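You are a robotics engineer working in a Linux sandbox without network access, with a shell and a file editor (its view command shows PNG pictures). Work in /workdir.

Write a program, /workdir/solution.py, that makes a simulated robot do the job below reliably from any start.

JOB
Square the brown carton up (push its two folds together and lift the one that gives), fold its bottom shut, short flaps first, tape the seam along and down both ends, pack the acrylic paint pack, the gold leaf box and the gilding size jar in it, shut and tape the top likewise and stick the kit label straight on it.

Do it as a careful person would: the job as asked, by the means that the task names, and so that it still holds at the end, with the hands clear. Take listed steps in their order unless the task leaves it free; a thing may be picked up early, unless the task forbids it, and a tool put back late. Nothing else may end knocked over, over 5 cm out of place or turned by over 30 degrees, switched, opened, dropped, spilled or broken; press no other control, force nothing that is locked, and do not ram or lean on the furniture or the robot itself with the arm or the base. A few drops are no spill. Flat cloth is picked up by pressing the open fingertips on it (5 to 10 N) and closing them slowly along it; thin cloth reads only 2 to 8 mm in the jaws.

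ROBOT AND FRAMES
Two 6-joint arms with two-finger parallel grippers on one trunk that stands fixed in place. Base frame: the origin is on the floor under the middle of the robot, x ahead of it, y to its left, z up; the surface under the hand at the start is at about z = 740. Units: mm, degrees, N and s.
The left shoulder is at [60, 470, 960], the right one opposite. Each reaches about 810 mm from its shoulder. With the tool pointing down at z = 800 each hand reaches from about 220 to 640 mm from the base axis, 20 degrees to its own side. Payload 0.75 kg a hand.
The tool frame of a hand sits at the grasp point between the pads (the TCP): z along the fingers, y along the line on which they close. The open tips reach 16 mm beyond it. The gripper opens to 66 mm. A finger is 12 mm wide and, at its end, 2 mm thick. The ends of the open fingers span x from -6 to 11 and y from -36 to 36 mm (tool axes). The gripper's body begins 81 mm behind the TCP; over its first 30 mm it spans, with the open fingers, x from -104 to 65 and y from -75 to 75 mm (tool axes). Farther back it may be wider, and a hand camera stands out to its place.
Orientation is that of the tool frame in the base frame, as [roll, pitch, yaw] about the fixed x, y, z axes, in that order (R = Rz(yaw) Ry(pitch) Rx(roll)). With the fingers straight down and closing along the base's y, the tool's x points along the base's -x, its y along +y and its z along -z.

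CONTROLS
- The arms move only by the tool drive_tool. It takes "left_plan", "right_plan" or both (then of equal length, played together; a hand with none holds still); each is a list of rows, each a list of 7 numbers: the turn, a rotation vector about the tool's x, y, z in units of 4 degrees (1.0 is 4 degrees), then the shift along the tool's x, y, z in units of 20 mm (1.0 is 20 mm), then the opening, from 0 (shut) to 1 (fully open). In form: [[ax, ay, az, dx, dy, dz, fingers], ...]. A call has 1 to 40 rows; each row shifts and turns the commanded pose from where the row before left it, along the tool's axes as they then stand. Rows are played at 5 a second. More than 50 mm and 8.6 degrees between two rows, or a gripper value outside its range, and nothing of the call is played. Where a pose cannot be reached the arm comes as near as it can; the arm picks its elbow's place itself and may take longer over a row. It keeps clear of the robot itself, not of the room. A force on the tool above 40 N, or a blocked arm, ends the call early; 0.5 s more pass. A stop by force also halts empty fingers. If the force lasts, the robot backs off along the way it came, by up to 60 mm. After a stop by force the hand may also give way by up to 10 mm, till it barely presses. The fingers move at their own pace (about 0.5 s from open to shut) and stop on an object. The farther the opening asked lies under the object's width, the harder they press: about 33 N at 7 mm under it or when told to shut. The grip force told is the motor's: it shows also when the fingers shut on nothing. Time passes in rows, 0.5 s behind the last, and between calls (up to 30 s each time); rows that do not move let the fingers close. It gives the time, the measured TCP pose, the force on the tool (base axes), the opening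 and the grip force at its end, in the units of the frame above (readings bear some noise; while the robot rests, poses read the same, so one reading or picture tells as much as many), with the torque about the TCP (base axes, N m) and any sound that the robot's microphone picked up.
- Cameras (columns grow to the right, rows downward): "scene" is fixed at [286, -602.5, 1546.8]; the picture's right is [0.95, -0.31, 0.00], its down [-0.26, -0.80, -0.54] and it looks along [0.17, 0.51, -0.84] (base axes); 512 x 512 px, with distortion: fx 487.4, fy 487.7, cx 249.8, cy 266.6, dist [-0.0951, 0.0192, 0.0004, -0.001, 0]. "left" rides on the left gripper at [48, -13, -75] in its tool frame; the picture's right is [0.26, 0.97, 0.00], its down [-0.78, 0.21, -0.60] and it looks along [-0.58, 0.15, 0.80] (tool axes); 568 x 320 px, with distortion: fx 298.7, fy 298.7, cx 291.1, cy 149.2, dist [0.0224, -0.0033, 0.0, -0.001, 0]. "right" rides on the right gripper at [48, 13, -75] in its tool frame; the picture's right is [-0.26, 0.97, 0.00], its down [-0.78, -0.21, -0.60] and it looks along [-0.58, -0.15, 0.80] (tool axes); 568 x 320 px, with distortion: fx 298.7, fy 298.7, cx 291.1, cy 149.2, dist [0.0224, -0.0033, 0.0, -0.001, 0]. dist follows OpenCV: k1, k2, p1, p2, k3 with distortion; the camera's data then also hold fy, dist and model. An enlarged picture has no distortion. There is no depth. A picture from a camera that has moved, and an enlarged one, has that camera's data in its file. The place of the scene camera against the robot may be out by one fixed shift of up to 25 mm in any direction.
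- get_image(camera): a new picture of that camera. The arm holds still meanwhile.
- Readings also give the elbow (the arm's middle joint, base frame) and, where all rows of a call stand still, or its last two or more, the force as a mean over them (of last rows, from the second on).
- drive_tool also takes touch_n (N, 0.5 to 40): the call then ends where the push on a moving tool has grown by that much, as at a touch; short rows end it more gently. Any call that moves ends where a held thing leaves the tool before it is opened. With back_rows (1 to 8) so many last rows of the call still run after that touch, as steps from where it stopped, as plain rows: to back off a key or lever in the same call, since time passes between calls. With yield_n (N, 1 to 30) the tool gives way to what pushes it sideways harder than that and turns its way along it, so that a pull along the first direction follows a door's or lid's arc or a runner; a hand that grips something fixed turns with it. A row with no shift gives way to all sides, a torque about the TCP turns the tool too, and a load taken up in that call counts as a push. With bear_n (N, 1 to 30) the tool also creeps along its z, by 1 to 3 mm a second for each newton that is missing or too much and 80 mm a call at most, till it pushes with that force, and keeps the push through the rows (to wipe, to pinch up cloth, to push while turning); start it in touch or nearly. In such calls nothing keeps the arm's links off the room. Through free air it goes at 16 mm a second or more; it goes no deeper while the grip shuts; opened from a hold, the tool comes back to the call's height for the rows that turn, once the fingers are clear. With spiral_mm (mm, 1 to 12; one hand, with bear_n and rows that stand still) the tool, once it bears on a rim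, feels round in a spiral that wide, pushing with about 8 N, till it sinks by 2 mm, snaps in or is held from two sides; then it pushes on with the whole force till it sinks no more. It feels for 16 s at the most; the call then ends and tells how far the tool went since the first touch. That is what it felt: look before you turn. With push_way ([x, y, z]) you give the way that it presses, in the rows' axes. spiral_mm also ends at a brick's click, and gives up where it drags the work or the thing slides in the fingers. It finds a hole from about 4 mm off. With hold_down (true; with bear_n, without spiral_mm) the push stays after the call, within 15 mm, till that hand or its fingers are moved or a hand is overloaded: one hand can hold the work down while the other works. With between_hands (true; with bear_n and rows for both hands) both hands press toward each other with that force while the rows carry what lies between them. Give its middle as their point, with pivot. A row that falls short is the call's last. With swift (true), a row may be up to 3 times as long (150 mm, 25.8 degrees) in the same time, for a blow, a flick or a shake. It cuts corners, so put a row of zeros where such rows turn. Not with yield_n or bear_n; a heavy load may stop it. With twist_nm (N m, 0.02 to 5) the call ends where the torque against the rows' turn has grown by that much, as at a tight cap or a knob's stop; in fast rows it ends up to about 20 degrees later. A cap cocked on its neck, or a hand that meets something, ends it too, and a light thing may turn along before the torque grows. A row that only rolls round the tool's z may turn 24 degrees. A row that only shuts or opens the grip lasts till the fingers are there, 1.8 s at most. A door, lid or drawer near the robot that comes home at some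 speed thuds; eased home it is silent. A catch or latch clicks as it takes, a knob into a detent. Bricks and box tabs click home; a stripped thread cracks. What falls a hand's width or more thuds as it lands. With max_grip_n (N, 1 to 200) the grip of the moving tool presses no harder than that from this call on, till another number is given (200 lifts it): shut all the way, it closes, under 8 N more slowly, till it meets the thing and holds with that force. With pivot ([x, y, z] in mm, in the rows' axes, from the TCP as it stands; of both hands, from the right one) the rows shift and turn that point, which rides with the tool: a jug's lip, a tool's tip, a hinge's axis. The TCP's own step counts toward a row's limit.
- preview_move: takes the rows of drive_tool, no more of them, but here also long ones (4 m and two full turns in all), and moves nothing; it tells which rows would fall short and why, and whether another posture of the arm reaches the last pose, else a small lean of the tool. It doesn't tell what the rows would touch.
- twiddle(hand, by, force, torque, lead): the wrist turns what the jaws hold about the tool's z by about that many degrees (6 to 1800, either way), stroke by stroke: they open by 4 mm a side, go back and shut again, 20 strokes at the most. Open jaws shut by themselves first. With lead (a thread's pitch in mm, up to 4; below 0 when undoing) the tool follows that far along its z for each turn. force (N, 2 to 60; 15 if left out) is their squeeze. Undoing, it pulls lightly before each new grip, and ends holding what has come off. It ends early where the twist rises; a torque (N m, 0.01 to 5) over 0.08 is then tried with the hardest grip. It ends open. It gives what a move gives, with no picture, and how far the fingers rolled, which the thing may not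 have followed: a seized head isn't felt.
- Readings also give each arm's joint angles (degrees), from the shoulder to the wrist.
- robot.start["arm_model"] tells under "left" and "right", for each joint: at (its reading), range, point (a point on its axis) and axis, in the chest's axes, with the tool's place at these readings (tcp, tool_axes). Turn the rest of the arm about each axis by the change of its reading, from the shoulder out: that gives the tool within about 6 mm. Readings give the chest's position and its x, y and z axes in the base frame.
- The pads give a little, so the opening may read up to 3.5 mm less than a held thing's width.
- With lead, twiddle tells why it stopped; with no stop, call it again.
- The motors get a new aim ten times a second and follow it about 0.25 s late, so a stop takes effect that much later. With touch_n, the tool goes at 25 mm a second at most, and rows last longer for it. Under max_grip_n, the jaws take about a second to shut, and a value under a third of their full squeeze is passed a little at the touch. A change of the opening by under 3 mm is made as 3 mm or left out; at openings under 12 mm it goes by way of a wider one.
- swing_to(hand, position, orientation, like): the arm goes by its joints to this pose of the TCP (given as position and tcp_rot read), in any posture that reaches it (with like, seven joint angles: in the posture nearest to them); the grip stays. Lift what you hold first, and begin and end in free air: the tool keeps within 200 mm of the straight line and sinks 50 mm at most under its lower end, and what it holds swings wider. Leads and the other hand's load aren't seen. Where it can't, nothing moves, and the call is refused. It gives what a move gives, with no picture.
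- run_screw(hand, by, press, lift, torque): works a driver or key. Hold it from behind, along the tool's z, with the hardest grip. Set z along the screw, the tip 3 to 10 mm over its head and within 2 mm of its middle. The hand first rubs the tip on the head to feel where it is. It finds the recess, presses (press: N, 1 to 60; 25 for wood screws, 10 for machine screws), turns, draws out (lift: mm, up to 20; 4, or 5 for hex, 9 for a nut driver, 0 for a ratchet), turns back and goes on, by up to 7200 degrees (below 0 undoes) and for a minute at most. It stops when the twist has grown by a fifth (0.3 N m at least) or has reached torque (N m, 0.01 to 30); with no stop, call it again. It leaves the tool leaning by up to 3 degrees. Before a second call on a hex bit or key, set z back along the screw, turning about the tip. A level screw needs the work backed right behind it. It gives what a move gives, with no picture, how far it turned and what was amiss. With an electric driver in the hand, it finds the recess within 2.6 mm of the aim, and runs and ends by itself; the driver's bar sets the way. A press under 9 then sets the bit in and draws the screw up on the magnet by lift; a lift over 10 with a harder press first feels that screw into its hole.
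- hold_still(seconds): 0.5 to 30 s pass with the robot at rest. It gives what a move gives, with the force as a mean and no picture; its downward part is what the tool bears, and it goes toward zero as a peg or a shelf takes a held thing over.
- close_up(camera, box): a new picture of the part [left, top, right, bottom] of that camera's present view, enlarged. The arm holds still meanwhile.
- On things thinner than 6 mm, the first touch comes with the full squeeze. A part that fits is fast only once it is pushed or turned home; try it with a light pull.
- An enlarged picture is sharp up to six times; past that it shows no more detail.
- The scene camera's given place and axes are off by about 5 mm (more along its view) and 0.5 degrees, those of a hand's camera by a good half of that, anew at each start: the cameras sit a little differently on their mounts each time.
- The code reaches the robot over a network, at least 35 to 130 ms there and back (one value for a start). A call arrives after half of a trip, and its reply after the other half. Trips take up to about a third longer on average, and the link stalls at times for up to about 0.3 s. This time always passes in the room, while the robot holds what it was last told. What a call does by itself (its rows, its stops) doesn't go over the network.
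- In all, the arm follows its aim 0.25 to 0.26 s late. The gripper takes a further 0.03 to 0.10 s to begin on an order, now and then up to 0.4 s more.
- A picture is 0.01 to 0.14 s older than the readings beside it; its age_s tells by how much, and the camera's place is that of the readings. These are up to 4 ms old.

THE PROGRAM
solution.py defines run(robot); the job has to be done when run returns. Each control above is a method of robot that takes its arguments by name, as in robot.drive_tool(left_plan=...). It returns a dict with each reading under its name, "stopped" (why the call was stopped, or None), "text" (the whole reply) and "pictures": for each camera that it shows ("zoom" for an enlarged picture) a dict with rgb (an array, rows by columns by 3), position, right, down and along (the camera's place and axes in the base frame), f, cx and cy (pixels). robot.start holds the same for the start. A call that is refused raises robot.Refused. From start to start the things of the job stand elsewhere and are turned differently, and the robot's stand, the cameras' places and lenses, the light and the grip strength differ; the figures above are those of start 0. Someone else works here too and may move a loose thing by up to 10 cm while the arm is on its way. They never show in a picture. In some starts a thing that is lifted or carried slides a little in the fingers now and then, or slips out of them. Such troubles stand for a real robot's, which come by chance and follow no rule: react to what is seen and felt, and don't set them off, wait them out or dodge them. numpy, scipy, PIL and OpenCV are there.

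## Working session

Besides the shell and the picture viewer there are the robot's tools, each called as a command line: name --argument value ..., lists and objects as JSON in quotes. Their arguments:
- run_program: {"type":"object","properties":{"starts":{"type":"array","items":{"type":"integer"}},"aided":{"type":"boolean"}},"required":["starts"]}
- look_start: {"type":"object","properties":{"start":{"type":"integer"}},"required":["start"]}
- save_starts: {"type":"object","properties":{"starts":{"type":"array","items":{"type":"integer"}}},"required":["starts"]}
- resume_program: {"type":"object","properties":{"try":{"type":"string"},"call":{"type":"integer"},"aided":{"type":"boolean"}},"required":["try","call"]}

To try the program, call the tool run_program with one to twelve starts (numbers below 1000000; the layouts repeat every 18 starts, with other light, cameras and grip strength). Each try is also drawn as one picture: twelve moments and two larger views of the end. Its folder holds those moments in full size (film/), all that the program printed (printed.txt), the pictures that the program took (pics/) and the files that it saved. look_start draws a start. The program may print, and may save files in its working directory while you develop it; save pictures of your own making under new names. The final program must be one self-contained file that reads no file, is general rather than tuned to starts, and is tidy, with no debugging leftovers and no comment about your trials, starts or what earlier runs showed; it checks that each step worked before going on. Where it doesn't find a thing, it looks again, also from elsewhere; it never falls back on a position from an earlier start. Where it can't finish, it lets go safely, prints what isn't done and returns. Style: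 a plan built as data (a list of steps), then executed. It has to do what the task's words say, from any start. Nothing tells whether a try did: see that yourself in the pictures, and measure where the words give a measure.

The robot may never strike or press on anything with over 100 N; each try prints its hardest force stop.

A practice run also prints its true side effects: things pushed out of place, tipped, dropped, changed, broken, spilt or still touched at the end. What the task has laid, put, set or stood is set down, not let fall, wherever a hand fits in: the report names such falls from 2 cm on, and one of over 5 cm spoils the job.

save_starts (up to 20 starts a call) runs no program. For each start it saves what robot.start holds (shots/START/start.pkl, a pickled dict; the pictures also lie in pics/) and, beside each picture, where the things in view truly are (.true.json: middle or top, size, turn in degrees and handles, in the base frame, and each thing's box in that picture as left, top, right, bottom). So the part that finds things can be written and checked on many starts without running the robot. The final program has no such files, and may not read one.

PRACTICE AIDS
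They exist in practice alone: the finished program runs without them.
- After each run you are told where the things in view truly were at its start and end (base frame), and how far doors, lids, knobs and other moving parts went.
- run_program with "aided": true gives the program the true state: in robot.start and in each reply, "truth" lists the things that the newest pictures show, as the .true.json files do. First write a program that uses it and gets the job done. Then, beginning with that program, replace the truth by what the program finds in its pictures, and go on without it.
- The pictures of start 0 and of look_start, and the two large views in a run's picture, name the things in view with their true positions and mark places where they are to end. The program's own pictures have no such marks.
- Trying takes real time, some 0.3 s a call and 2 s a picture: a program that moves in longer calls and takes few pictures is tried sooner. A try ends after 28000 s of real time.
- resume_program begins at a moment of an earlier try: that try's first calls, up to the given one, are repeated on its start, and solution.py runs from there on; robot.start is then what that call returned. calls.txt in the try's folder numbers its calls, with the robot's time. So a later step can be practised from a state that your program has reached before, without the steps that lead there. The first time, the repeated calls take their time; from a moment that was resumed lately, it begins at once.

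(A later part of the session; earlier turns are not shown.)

View /workdir/runs/078_start36/peek.jpg

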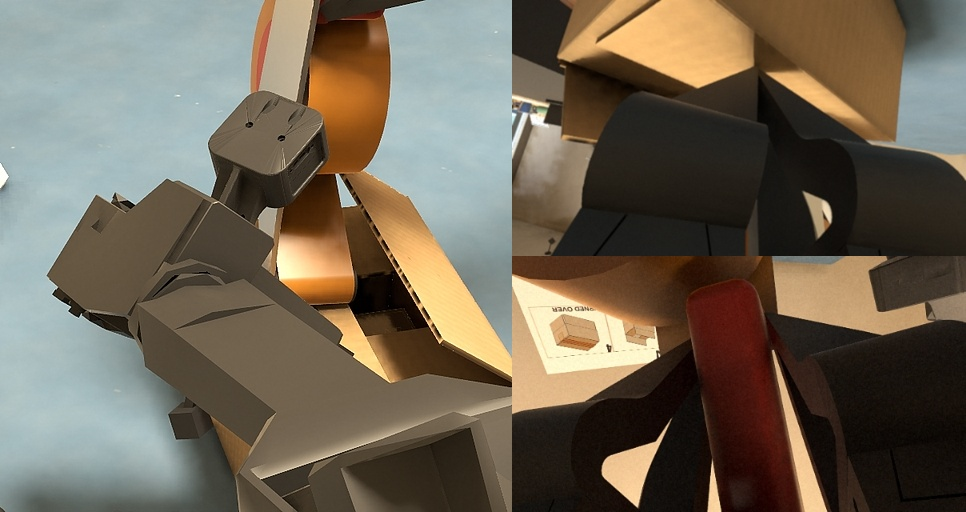

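```bash
cd /workdir/src; wc -l *.py; cat build.sh; cat s6_main.py
```

```text
    66 dev_common.py
   139 dev_log.py
    58 dry.py
    54 off.py
   193 s1_geom.py
   446 s2_arm.py
   252 s3_world.py
   294 s4_1pic.py
   263 s4_2eyes.py
  1001 s5_steps.py
   117 s6_main.py
  2883 total
#!/bin/bash
# build.sh 'json cfg' extra files...
cd /workdir/src; echo "$1" > cfg.json; shift
cat s1_geom.py s2_arm.py s3_world.py s4_*.py s5_*.py s6_main.py dev_common.py dev_log.py "$@" > ../solution.py
python -m py_compile ../solution.py
python - <<'P'
import json,pickle
c=json.load(open('cfg.json'))
if c.get('from'): print('resume',c['from'],pickle.load(open(f"/workdir/runs/{c['from']}/ck{c['first']:02d}.pkl",'rb'))['n'])
P
# ---------------------------------------------------------------------------- checks

def seen_carton(job):
    job.eyes.find(job.scene.carton)
    return job.scene.carton


def lies_ready(job):
    carton = seen_carton(job)
    return carton.shear > 20 or square_move(job, carton).spare > 0


def is_square(job):
    return abs(seen_carton(job).shear - 90) < 13


def is_set(job, standing, work):
    carton = seen_carton(job)
    return carton.stands == standing and work(job, carton).spare > 0


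def flaps_within(job, walls, least, most):
    angles = seen_carton(job).flaps[0, list(walls)]
    return least < angles.min() and angles.max() < most


def is_shut(job):
    return flaps_within(job, range(4), 70, 100)


def is_taped(job, seams):
    return job.scene.seams >= seams and is_shut(job)


def is_packed(job, index):
    seen_carton(job)
    return job.scene.items[index].slot is not None


def is_labelled(job):
    seen_carton(job)
    return True


# ---------------------------------------------------------------------------- the plan

class Step(NamedTuple):
    name: str
    do: Callable
    check: Callable
    anchor: bool = False    # after a setback, the work goes on from the last anchor


def setting(name, standing, places, work):
    return Step(name, partial(set_carton, standing=standing, places=places, work=work),
                partial(is_set, standing=standing, work=work), anchor=True)


def sealing(end, seams):
    return [Step(f"fold the short {end} flaps", fold_short_flaps,
                 partial(flaps_within, walls=(LEFT, RIGHT), least=55, most=100)),
            Step(f"fold the long {end} flaps", fold_long_flaps, is_shut),
            Step(f"tape the {end}", tape_seam, partial(is_taped, seams=seams))]


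def spreading(kind, walls):
    return Step(f"spread the {kind} flaps", partial(spread_flaps, walls=walls),
                partial(flaps_within, walls=walls, least=-90, most=-12))


PLAN = [
    Step("find the things", lambda job: job.eyes.survey(), lambda job: not job.scene.unseen, anchor=True),
    Step("lay the flat carton ready", lay_carton_ready, lies_ready, anchor=True),
    Step("square the carton up", square_carton, is_square),
    setting("stand it bottom up", True, sealing_places, sealing_move),
    *sealing("bottom", 1),
    setting("lay it on its side", False, turning_places, standing_move),
    setting("stand it top up", True, packing_places, packing_move),
    spreading("long", (NEAR, FAR)),
    spreading("short", (LEFT, RIGHT)),
    *(Step(f"pack the {item.name}", partial(pack_item, index=index), partial(is_packed, index=index))
      for index, item in enumerate(Scene().items)),
    Step("draw it over for taping", tow_to_sealing, partial(is_set, standing=True, work=sealing_move),
         anchor=True),
    *sealing("top", 2),
    Step("stick the label on", stick_label, is_labelled, anchor=True),
]
MOST_RETRIES = 3


def work_through(job, plan):
    """Carry out the steps, going back after setbacks; returns those that are not done."""
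    index, begun, retries = 0, 0, [0] * len(plan)
    while index < len(plan):
        step, job.retries = plan[index], retries[index]
        try:
            if index >= begun or not step.check(job):
                begun = max(begun, index + 1)
                step.do(job)
                require(step.check(job), "it has not worked")
            index += 1
        except Trouble as trouble:
            print(f"Setback at '{step.name}': {trouble}")
            with suppress(Trouble):
                job.let_go()
            retries[index] += 1
            if retries[index] > MOST_RETRIES:
                break
            while index and not plan[index].anchor:
                index -= 1
    return plan[index:]


def run(robot):
    job = Job(robot)
    for step in work_through(job, PLAN):
        print("Not done:", step.name)
```

```bash
cd /workdir/src; grep -n "^# ----\|^def \|^class \|^    def " s5_steps.py
```

```text
1:# ---------------------------------------------------------------------------- shared moves
3:class Grasp(NamedTuple):
13:    def holds(self):
17:class Job:
20:    def __init__(self, robot):
28:    def begin(self, *tracks):
33:    def play(self, name, *tracks, **options):
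36:    def close_in(self, *tracks):
40:    def approach(self, *tracks):
44:    def reach(self, thing, plan, what, hands=2):
64:    def pick_up(self, thing, grasp, track):
75:    def check_hold(self):
79:    def set_down(self, track):
91:    def put_back(self):
96:    def draw_back(self, arm, ways=((40, 40), (50, 0), (0, 50), (0, 0))):
103:    def let_go(self):
119:class Move(NamedTuple):
127:    def spare(self):
130:    def carton_balls(self):
134:    def heeding(self, room):
143:    def touches(self, item):
148:def best_track(arm, variants, room, **how):
152:def feasible(option, what):
157:def pick_track(grasp, poses, room):
159:    def legs(pose):
169:def put_track(grasp, pose, room, clear=80):
170:    def key(opening, up=0, **how):
182:def work_room(scene):
187:def make_way(job, *moves):
197:# ---------------------------------------------------------------------------- moving the carton
199:class Hold(NamedTuple):
207:def carrying(hold, way):
211:    def key(stage, gap=0, lift=0, pressed=0, pull=NOWHERE, **how):
224:def carry_move(job, carton, way, left_ways, right_ways):
234:def carry(job, move, pinched):
244:def level_ways(first, last):
255:def drag_move(job, carton, goal):
257:    def ways(side, spots, way):
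267:def tow_move(job, carton, goal):
269:    def legs(side, style, way):
289:def lift_move(job, carton, goal):
303:    def ways(side):
312:def relocate(job, mover, goals, work, what):
314:    def option(goal):
328:def turning_places(scene):
334:def sealing_places(scene):
340:def packing_places(scene):
345:def tip_move(job, carton, places):
349:def set_carton(job, standing, places, work):
357:def standing_move(job, carton):
361:# ---------------------------------------------------------------------------- squaring up
368:def rise_from(shear):
373:def backing_legs(carton, roll):
376:    def key(push=0, angle=carton.shear, off=0, up=0, **how):
388:def lifting_legs(carton, height, dip, roll):
392:    def key(angle=carton.shear, push=0, press=0, out=0, off=0, up=0, **how):
409:def square_move(job, carton):
423:def erecting_move(job, carton):
432:def lay_carton_ready(job):
441:def square_carton(job):
457:# ---------------------------------------------------------------------------- flaps
463:def short_flap_move(job, carton):
468:    def legs(end, dip):
488:def fold_short_flaps(job):
497:def top_of(carton):
504:def flap_grip(pose, side, angle, pitch, roll):
511:def long_flap_legs(carton, side, last, pitch, roll, from_above):
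514:    def key(angle, grip, out=0, up=0, **how):
524:def closing_move(job, carton):
528:    def holding(up, press=0, dip=90, **how):
531:    def covering(across, up, press=0, grip=1, rows=4):
546:def check_pinch(*arms):
550:def fold_long_flaps(job):
554:    def fold(track, wall, angle):
561:    def plan():
584:def cover_flaps(job):
595:def spread_move(job, carton, walls):
599:    def legs(side, wall, dip, roll):
618:def spread_flaps(job, walls):
627:# ---------------------------------------------------------------------------- taping
634:def gun_grip(taken, dip):
640:def gun_grasp(arm, taken):
647:def yielding_path(arm, poses, joints, point, axle):
654:    def assess(joints):
684:def stroke_solver(grip):
687:    def solver(arm, poses):
706:def stroke_legs(carton, grip, bite):
715:    def key(along, up, slant, push=0, press=0, across=0, aside=0, **how):
719:    def seating(off, up=-20, along=-80, **how):
722:    def cutting(slant, push=0, away=0):
745:def stroke_track(job, carton, taken=GUN_DIP):
752:def steadying(carton):
753:    def key(up, press=0, **how):
760:def sealing_move(job, carton):
770:def tape_shows(job, arm):
785:def tape_seam(job):
788:    def option(taken):
820:def tow_to_sealing(job):
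826:# ---------------------------------------------------------------------------- the items
832:def item_grasps(arm, item, turns=(0,), tilts=(0, 14, -14, 26, -26)):
842:def item_pick(scene, item, grasp):
850:def move_item(job, item, plan, what):
857:def free_poses(scene, item, moves):
869:def aside_move(job, item, moves):
870:    def option(grasp):
880:def set_aside(job, items, moves):
888:def slot_puts(job, carton, item, slots):
900:def packing_move(job, carton):
913:def pack_item(job, index):
917:    def option(grasp, put):
920:    def plan():
930:# ---------------------------------------------------------------------------- the label
935:def peeling_legs(feeder, pinch):
936:    def key(ahead, up, grip=0, dip=22, **how):
946:def laying_legs(spot, pinch):
950:    def key(angle, grip=0, out=0, up=0, **how):
959:def dabbing_legs(spot, dip):
960:    def dab(along):
972:def label_move(job, spot):
977:    def option(pinch):
985:def stick_label(job):
```

```bash
cd /workdir/src; sed -n 1,460p s5_steps.py
```

```text
# ---------------------------------------------------------------------------- shared moves

class Grasp(NamedTuple):
    """How a hand holds a thing."""
    arm: Arm
    pose: np.ndarray    # of the hand, in the thing's frame
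    width: float
    opening: float      # with which the hand comes to the thing
    squeeze: float
    load: Load

    @property
    def holds(self):
        return abs(self.arm.width - self.width) < 4


class Job:
    """The robot at work, with what it knows and what it holds."""

    def __init__(self, robot):
        self.rig = Rig(robot)
        self.scene = Scene()
        self.eyes = Eyes(self.rig, self.scene)
        self.left, self.right = self.rig.arms
        self.held = None        # a thing in hand, the grasp, and the pose it was taken from
        self.retries = 0        # of the present step

    def begin(self, *tracks):
        """Bring the arms to the starts of their tracks."""
        for track in tracks:
            self.rig.travel(track.arm, track.rows[0, :6], self.scene.room(), track.rows[0, 6])

    def play(self, name, *tracks, **options):
        self.rig.play(*(track[name] for track in tracks), **options)

    def close_in(self, *tracks):
        self.play("near", *tracks)
        self.rig.settle(*(track.arm for track in tracks))

    def approach(self, *tracks):
        self.begin(*tracks)
        self.close_in(*tracks)

    def reach(self, thing, plan, what, hands=2):
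        """Plan a move, clear its way and bring the hands of its first tracks close to the thing;
        all over again if the thing then turns out to be elsewhere."""
        for attempt in range(6):
            move = feasible(plan(), what)
            if move.cartons and make_way(self, move):
                continue
            tracks = move.tracks[:hands]
            idle = self.rig.other(tracks[0].arm)
            if idle.is_free and ball_gaps(tracks[0].balls(), idle.body()).min() < (40 if hands == 2 else 150):
                self.eyes.rest(idle, origin(thing.pose))
            self.begin(*tracks)
            if self.eyes.confirm(thing, 2, attempt):
                self.close_in(*tracks)
                if self.eyes.confirm(thing, 5, attempt):
                    return move
                self.rig.play(*(track["near"].reversed() for track in tracks))
            self.eyes.find(thing)
        raise Trouble(f"the {thing.name} does not stay in one place")

    def pick_up(self, thing, grasp, track):
        arm = grasp.arm
        self.play("in", track)
        require(np.linalg.norm(arm.miss) < 8, f"the hand does not get round the {thing.name}")
        self.play("shut", track, max_grip_n=grasp.squeeze)
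        require(grasp.holds, f"the jaws have missed the {thing.name}")
        self.held = thing, grasp, arm.target @ invert(grasp.pose)
        arm.load, thing.pose = grasp.load, None
        self.play("lift", track)
        self.check_hold()

    def check_hold(self):
        thing, grasp, _ = self.held
        require(grasp.holds, f"the {thing.name} has slipped")

    def set_down(self, track):
        """Set down the thing in hand; returns its pose."""
        _, grasp, _ = self.held
        self.approach(track)
        self.check_hold()
        self.play("down", track)
        pose = grasp.arm.target @ invert(grasp.pose)
        self.held, grasp.arm.load = None, Load()
        self.play("open", track)
        self.play("leave", track)
        return pose

    def put_back(self):
        thing, grasp, home = self.held
        self.set_down(feasible(put_track(grasp, home, self.scene.room()), f"put the {thing.name} back"))
        thing.pose = home

    def draw_back(self, arm, ways=((40, 40), (50, 0), (0, 50), (0, 0))):
        """Ease the hand's push, open it a little if it is empty, and take it up and back."""
        grip = arm.row[6] if arm.load.weight else min(1, (arm.width + 10) / JAWS)
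        ways = ({"away": [Key(arm.target, grip, rows=3), Key(shift(z=up) @ arm.target @ back(out), grip)]}
                for up, out in ways)
        self.play("away", feasible(best_track(arm, ways, Room([]), start=arm.row), "draw back"))

    def let_go(self):
        """Put back what is in hand, free both hands, and look for what has slipped."""
        lost = None
        if self.held and self.held[1].arm.width < self.held[1].width - 4:
            lost, grasp, home = self.held
            lost.pose = shift(*(origin(grasp.arm.pose) - origin(home @ grasp.pose))[:2]) @ home
            self.held, grasp.arm.load = None, Load()
        for arm in (self.right, self.left):
            with suppress(Trouble):
                self.draw_back(arm)
                if self.held and self.held[1].arm is arm:
                    self.put_back()
        if lost:
            self.eyes.find(lost)


class Move(NamedTuple):
    """Tracks for the hands, and the shapes that the carton goes through meanwhile."""
    tracks: tuple
    cartons: tuple = ()
    limit: float = AMPLE
    grasp: Grasp = None

    @property
    def spare(self):
        return min([self.limit] + [track.spare for track in self.tracks])

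    def carton_balls(self):
        return np.array([as_balls(np.vstack([panel.dots(25) for panel in carton.boxes()]))
                         for carton in self.cartons])

    def heeding(self, room):
        """The move, rated also by how near the carton comes to the things in the room."""
        if self.spare <= 0:
            return self
        balls = self.carton_balls()
        gap = gaps(balls, room.boxes)
        return self._replace(limit=min(self.limit, gap.min() + max(0, AMPLE - gap[0]) - 1,
                                       room.loose_gaps(balls[1:] if len(balls) > 1 else balls).min() - 3))

    def touches(self, item):
        balls = [track.balls() for track in self.tracks] + [self.carton_balls()] * bool(self.cartons)
        return min(gaps(each, [item.box()]).min() for each in balls) < IN_THE_WAY


def best_track(arm, variants, room, **how):
    return best_of(Track(arm, legs, room, **how) for legs in variants)


def feasible(option, what):
    require(option is not None and option.spare > 0, f"no room or reach to {what}")
    return option


def pick_track(grasp, poses, room):
    """The best way to take a thing from above, as if it had one of these poses."""
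    def legs(pose):
        def key(opening, up=0, **how):
            return Key(shift(z=up) @ pose @ grasp.pose, opening, **how)

        return {"near": [key(grasp.opening, 90), key(grasp.opening, 40)], "in": [key(grasp.opening, pace=10)],
                "shut": [key(0), key(0, rows=7)], "lift": [key(0, 80, pace=15)]}

    return best_track(grasp.arm, map(legs, poses), room)


def put_track(grasp, pose, room, clear=80):
    def key(opening, up=0, **how):
        return Key(shift(z=up) @ pose @ grasp.pose, opening, **how)

    held, loose = grasp.width / JAWS, min(1, (grasp.width + 10) / JAWS)
    legs = {"near": [key(held, clear), key(held, 14)], "down": [key(held, 1, pace=4)],
            "open": [key(loose, rows=3)], "leave": [key(loose, clear + 10, pace=15)]}
    track = Track(grasp.arm, legs, room, load=grasp.load)
    if track.rows is not None:
        track.rows[:track.spans["down"][-1].stop, 6] = 0
    return track


def work_room(scene):
    """The obstacles for work on the carton."""
    return Room(scene.boxes(scene.carton, *scene.items), [item.box() for item in scene.loose_items()])


def make_way(job, *moves):
    """Set aside the loose items that lie in the way of these moves; tells if there were any."""
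    for count in range(2 * len(job.scene.items)):
        blocking = [item for item in job.scene.loose_items() if any(m.touches(item) for m in moves)]
        if not blocking:
            return count > 0
        set_aside(job, blocking, moves)
    raise Trouble("things remain in the way")


# ---------------------------------------------------------------------------- moving the carton

class Hold(NamedTuple):
    """A hand on the carton: its pose (or one for each stage), opening and push in the carton's frame."""
    pose: np.ndarray
    grip: float
    push: np.ndarray
    friction: float = 0.0       # that the hand has to overcome on the way


def carrying(hold, way):
    """A hand that takes the carton along by pressing on it."""
    hands, pushes = way @ hold.pose, way[:, :3, :3] @ hold.push

    def key(stage, gap=0, lift=0, pressed=0, pull=NOWHERE, **how):
        return Key(shift(*(lift * Z - gap * unit(pushes[stage]))) @ hands[stage], hold.grip,
                   pressed * pushes[stage] + pull, **how)

    steps = np.diff(origin(hands), axis=0)
    pulls = hold.friction * steps / (np.linalg.norm(steps, axis=1, keepdims=True) + .1)
    return {"near": [key(0, 30, 40), key(0, 15)],
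            "take": [key(0, rows=3), key(0, pressed=1, rows=3)],
            "move": [key(stage, pressed=1, pull=pull, pace=12) for stage, pull in enumerate(pulls, 1)]
            + [key(-1, pressed=1)],
            "leave": [key(-1, rows=3), key(-1, 15), key(-1, 30, 40)]}


def carry_move(job, carton, way, left_ways, right_ways):
    """The best of each hand's ways to take the carton through the poses of `way`."""
    room = work_room(job.scene)
    move = Move((), tuple(replace(carton, pose=pose) for pose in way)).heeding(room)
    for arm, variants in ((job.left, left_ways), (job.right, right_ways)):
        if move.spare > 0:
            move = move._replace(tracks=move.tracks + (best_track(arm, variants, room),))
    return move


def carry(job, move, pinched):
    job.play("take", *move.tracks, max_grip_n=HARDEST)
    if pinched:
        check_pinch(*job.rig.arms)
    job.play("move", *move.tracks)
    job.rig.settle(*job.rig.arms, within=2.5)
    job.scene.carton = move.cartons[-1].upright()
    job.play("leave", *move.tracks)


def level_ways(first, last):
    """Ways along the table from one pose to the other; the turn and the sideways shift each come
    all along, late or early."""
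    shares = np.linspace(0, 1, 9)
    timings = [timing.clip(0, 1) for timing in (shares, (shares - .4) / .6, shares / .6)]
    for sideways, turned in itertools.product(timings, timings):
        way = blend(first, last, turned)
        way[:, :3, 3] = origin(first) + np.c_[shares, sideways, shares] * (origin(last) - origin(first))
        yield way


def drag_move(job, carton, goal):
    """Both hands press on the flat carton and take it along."""
    def ways(side, spots, way):
        for (dip, toward), (x, y) in itertools.product(((58, 70), (50, 50), (50, 90), (38, 65)), spots):
            hand = invert(carton.pose) @ carton.base @ shift(x, y, 14) @ aim(-side * toward, dip)
            yield carrying(Hold(hand, 0, -8 * Y, 4), way)

    return best_of(carry_move(job, carton, way, ways(1, ((-20, 50), (-90, 50), (-90, -30), (-100, 80)), way),
                              ways(-1, ((-20, -190), (-90, -190)), way))
                   for way in level_ways(carton.pose, goal.pose))


def tow_move(job, carton, goal):
    """Each hand sets a long flap of the open carton upright and draws it along the table."""
    def legs(side, style, way):
        wall = NEAR if side > 0 else FAR
        first, last = carton.flaps[0, wall], goal.flaps[0, wall]

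        def key(pose, angle, grip=0, out=0, **how):
            return Key(flap_grip(pose, side, angle, *style) @ back(out), grip, **how)

        start, end = way[0], way[-1]
        bends = np.r_[np.linspace(first, last + (last - first) * .8, 8), last]
        return {"near": [key(start, first, .6, 55), key(start, first, .6, 35)],
                "take": [key(start, first, .6, pace=10), key(start, first), key(start, first, rows=5)],
                "move": [key(start, angle, rows=3) for angle in bends]
                + [key(pose, last, pace=12) for pose in way[1:]],
                "leave": [key(end, last, .5, rows=3), key(end, last, .5, 55)]}

    return best_of(carry_move(job, goal, way, *([legs(side, style, way) for style in FLAP_STYLES]
                                                for side in (1, -1)))
                   for way in level_ways(carton.pose, goal.pose))


def lift_move(job, carton, goal):
    """Both hands squeeze the short walls, lift the carton and set it down as the goal has it."""
    start, end = carton.pose, goal.pose
    swivel = wrap(heading(end) - heading(start))
    tip = turn_of(invert(rot_z(swivel) @ start) @ end)[0]
    shares = np.linspace(0, 1, 9)
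    poses = rot_z(shares * swivel) @ start @ rot_x(shares * tip)
    poses[:, :3, 3] = origin(blend(start, end, np.minimum(2 * shares, 1)))
    poses[:, 2, 3] = TABLE + 180 if abs(tip) > 45 else start[2, 3] + 20
    ups = [pose[2, :3].round() for pose in (start, end)]
    spot = np.clip(ups[0] + ups[1], -1, 1) * (0, 24, 28)
    left = math.copysign(1, start[1, 0])
    way = np.array([start, *poses, end])

    def ways(side):
        level = shift(*(spot + side * (LENGTH / 2 + 6) * X)) @ aim(90 + 90 * side, 0)
        for *leans, roll in itertools.product((0, 16, -16), (0, 16, -16), (0, 180)):
            hands = level @ rot_y(np.interp(np.r_[0, shares, 1], (0, 1), leans)) @ rot_z(roll)
            yield carrying(Hold(hands, .72, -side * 8 * X), way)

    return carry_move(job, carton, way, ways(left), ways(-left))


def relocate(job, mover, goals, work, what):
    """Bring the carton to the first of the goals that leaves room for `work`."""
    def option(goal):
        planned = work(job, goal.upright())
        if planned.spare <= 0:
            return planned, planned
        move = mover(job, job.scene.carton, goal)
        return move._replace(limit=min(move.limit, planned.spare)), planned

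    move, planned = best_of(map(option, goals), lambda pair: pair[0].spare)
    make_way(job, feasible(move, what), planned)
    goal = move.cartons[-1]
    move = job.reach(job.scene.carton, lambda: mover(job, job.scene.carton, goal), what)
    carry(job, move, pinched=mover is tow_move)


def turning_places(scene):
    nearest = max(355, scene.near_edge + 85)
    return [(x, y, toward) for toward in (90, 102) for x in (nearest, nearest + 25)
            for y in (-100, -60, -140, -20, -180)]


def sealing_places(scene):
    nearest = max(370, scene.near_edge + 80)
    return [(x, y, toward) for toward in (126, 123, 129, 120) for x in (nearest, nearest + 15)
            for y in (-145, -130, -160)]


def packing_places(scene):
    nearest = max(335, scene.near_edge + 65)
    return [(x, y, toward) for x in (nearest, nearest + 20) for y in (-20, 10, -50, 40) for toward in (90, 102)]


def tip_move(job, carton, places):
    return best_of(lift_move(job, carton, carton.tipped().moved_to(*p)) for p in places)


def set_carton(job, standing, places, work):
    """Set the carton down at one of the places, standing or lying as asked. If that takes a quarter
    turn, its top goes away from the robot."""
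    carton = job.scene.carton
    turned = carton if carton.stands == standing else carton.tipped()
    relocate(job, lift_move, [turned.moved_to(*p) for p in places(job.scene)], work, "turn the carton")


def standing_move(job, carton):
    return tip_move(job, carton, packing_places(job.scene)[:6])


# ---------------------------------------------------------------------------- squaring up

OVERBEND = 132.0
SQUEEZES = (.12, .4, .72, 1)
RISE = ((4, 25), (6, 25), (11, 18), (20, 10), (30, 6), (45, 4), (60, 3), (75, 3), (88, 3))


def rise_from(shear):
    """The squeeze to begin with, and the angles between the walls on the way up, with theirs."""
    return np.interp(shear, *np.transpose(RISE)), [stage for stage in RISE if stage[0] > min(shear, 80)]


def backing_legs(carton, roll):
    base, (squeeze, rise) = carton.base, rise_from(carton.shear)

    def key(push=0, angle=carton.shear, off=0, up=0, **how):
        dip = 54 - max(0, angle - 40) * .17
        return Key(base @ shift(0, LENGTH / 2 + 1 + off, 2 + up) @ aim(-80, dip, roll), 0,
                   -push * base[:3, 1] - min(push, 2) * Z, **how)

    return {"near": [key(off=20, up=60), key(off=16, up=13)],
            "down": [key(off=3, rows=4)],
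            "squeeze": [key(share * squeeze, rows=2) for share in SQUEEZES],
            "lift": [key(force, angle, rows=3) for angle, force in rise],
            "leave": [key(angle=88), key(angle=88, off=60, up=60), key(angle=40, off=130, up=170)]}


def lifting_legs(carton, height, dip, roll):
    """The fingertip meets the fold at that height over the table."""
    base, (squeeze, rise) = carton.base, rise_from(carton.shear)

    def key(angle=carton.shear, push=0, press=0, out=0, off=0, up=0, **how):
        radius, low = WIDTH + out, np.interp(angle, (11, 30), (height - 5.2, 4.5))
        spot = shift(0, -LENGTH / 2 - 3 - off - radius * cos(angle), low + radius * sin(angle) + up)
        return Key(base @ spot @ aim(80, np.interp(angle, (11, 45), (dip, 54)), roll), 0,
                   push * base[:3, 1] - press * Z, **how)

    return {"near": [key(off=12, up=55), key(off=10, up=8)],
            "down": [key(off=1, rows=4)],
            "squeeze": [key(push=share * squeeze, off=-2, rows=2) for share in SQUEEZES],
            "lift": [key(angle, force, rows=3) for angle, force in rise],
            "hold": [key(88, 3, 10, rows=3)],
            "bend": [key(angle, 0, press, rows=3)
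                     for angle, press in ((100, 10), (110, 8), (120, 6), (OVERBEND, 4))],
            "leave": [key(angle, out=1 + (OVERBEND - angle) / 10) for angle in range(130, 75, -4)]
            + [key(60, out=25, up=65)]}


def square_move(job, carton):
    """The left hand backs the left fold; the right one pushes the other fold in, up and over."""
    room = work_room(job.scene)
    cartons = tuple(Carton.lying(carton.base, angle) for angle in (FLAT, 45, 90, 110, OVERBEND))
    clear = Move((), cartons).heeding(room)
    if clear.spare <= 0:
        return clear
    height = (6.5, 4.5, 8)[job.retries % 3]
    return clear._replace(tracks=(
        best_track(job.left, (backing_legs(carton, roll) for roll in (80, -100)), room),
        best_track(job.right, (lifting_legs(carton, height, dip, roll)
                               for dip in (54, 66) for roll in (-80, 100)), room)))


def erecting_move(job, carton):
    """The move to square the carton up, rated also by whether it can then be stood up."""
    move = square_move(job, carton)
    if move.spare <= 0:
        return move
    stood = tip_move(job, Carton.lying(carton.base, 90), sealing_places(job.scene)[:2])
    return move._replace(limit=min(move.limit, stood.spare))


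def lay_carton_ready(job):
    nearest = max(335, job.scene.near_edge + 75)
    places = sorted(itertools.product(nearest + vec(0, 20, 40, 60), range(-260, -19, 20),
                                      range(-24, 25, 12)),
                    key=lambda p: math.hypot(p[0] - 385, p[1] + 125, 4 * p[2]))
    relocate(job, drag_move, [Carton.lying(shift(x, y, TABLE) @ rot_z(a), FLAT) for x, y, a in places],
             erecting_move, "square the carton")


def square_carton(job):
    carton = job.scene.carton
    left, right = job.reach(carton, lambda: square_move(job, carton), "square the carton").tracks
    job.play("down", left, right)
    job.rig.settle(*job.rig.arms, within=.7)
    job.play("squeeze", left, right)
    require(all(arm.miss @ unit(arm.push) > -12 for arm in job.rig.arms), "a finger has slipped off its fold")
    job.play("lift", left, right)
    job.scene.carton = Carton.lying(carton.base, 90)
    job.play("hold", right)
    job.play("leave", left)
    job.play("bend", right)
    job.rig.wait(8)
    job.play("leave", right)


# ---------------------------------------------------------------------------- flaps

SHORT_REST = 76.0
HARDEST = 200       # squeeze
```

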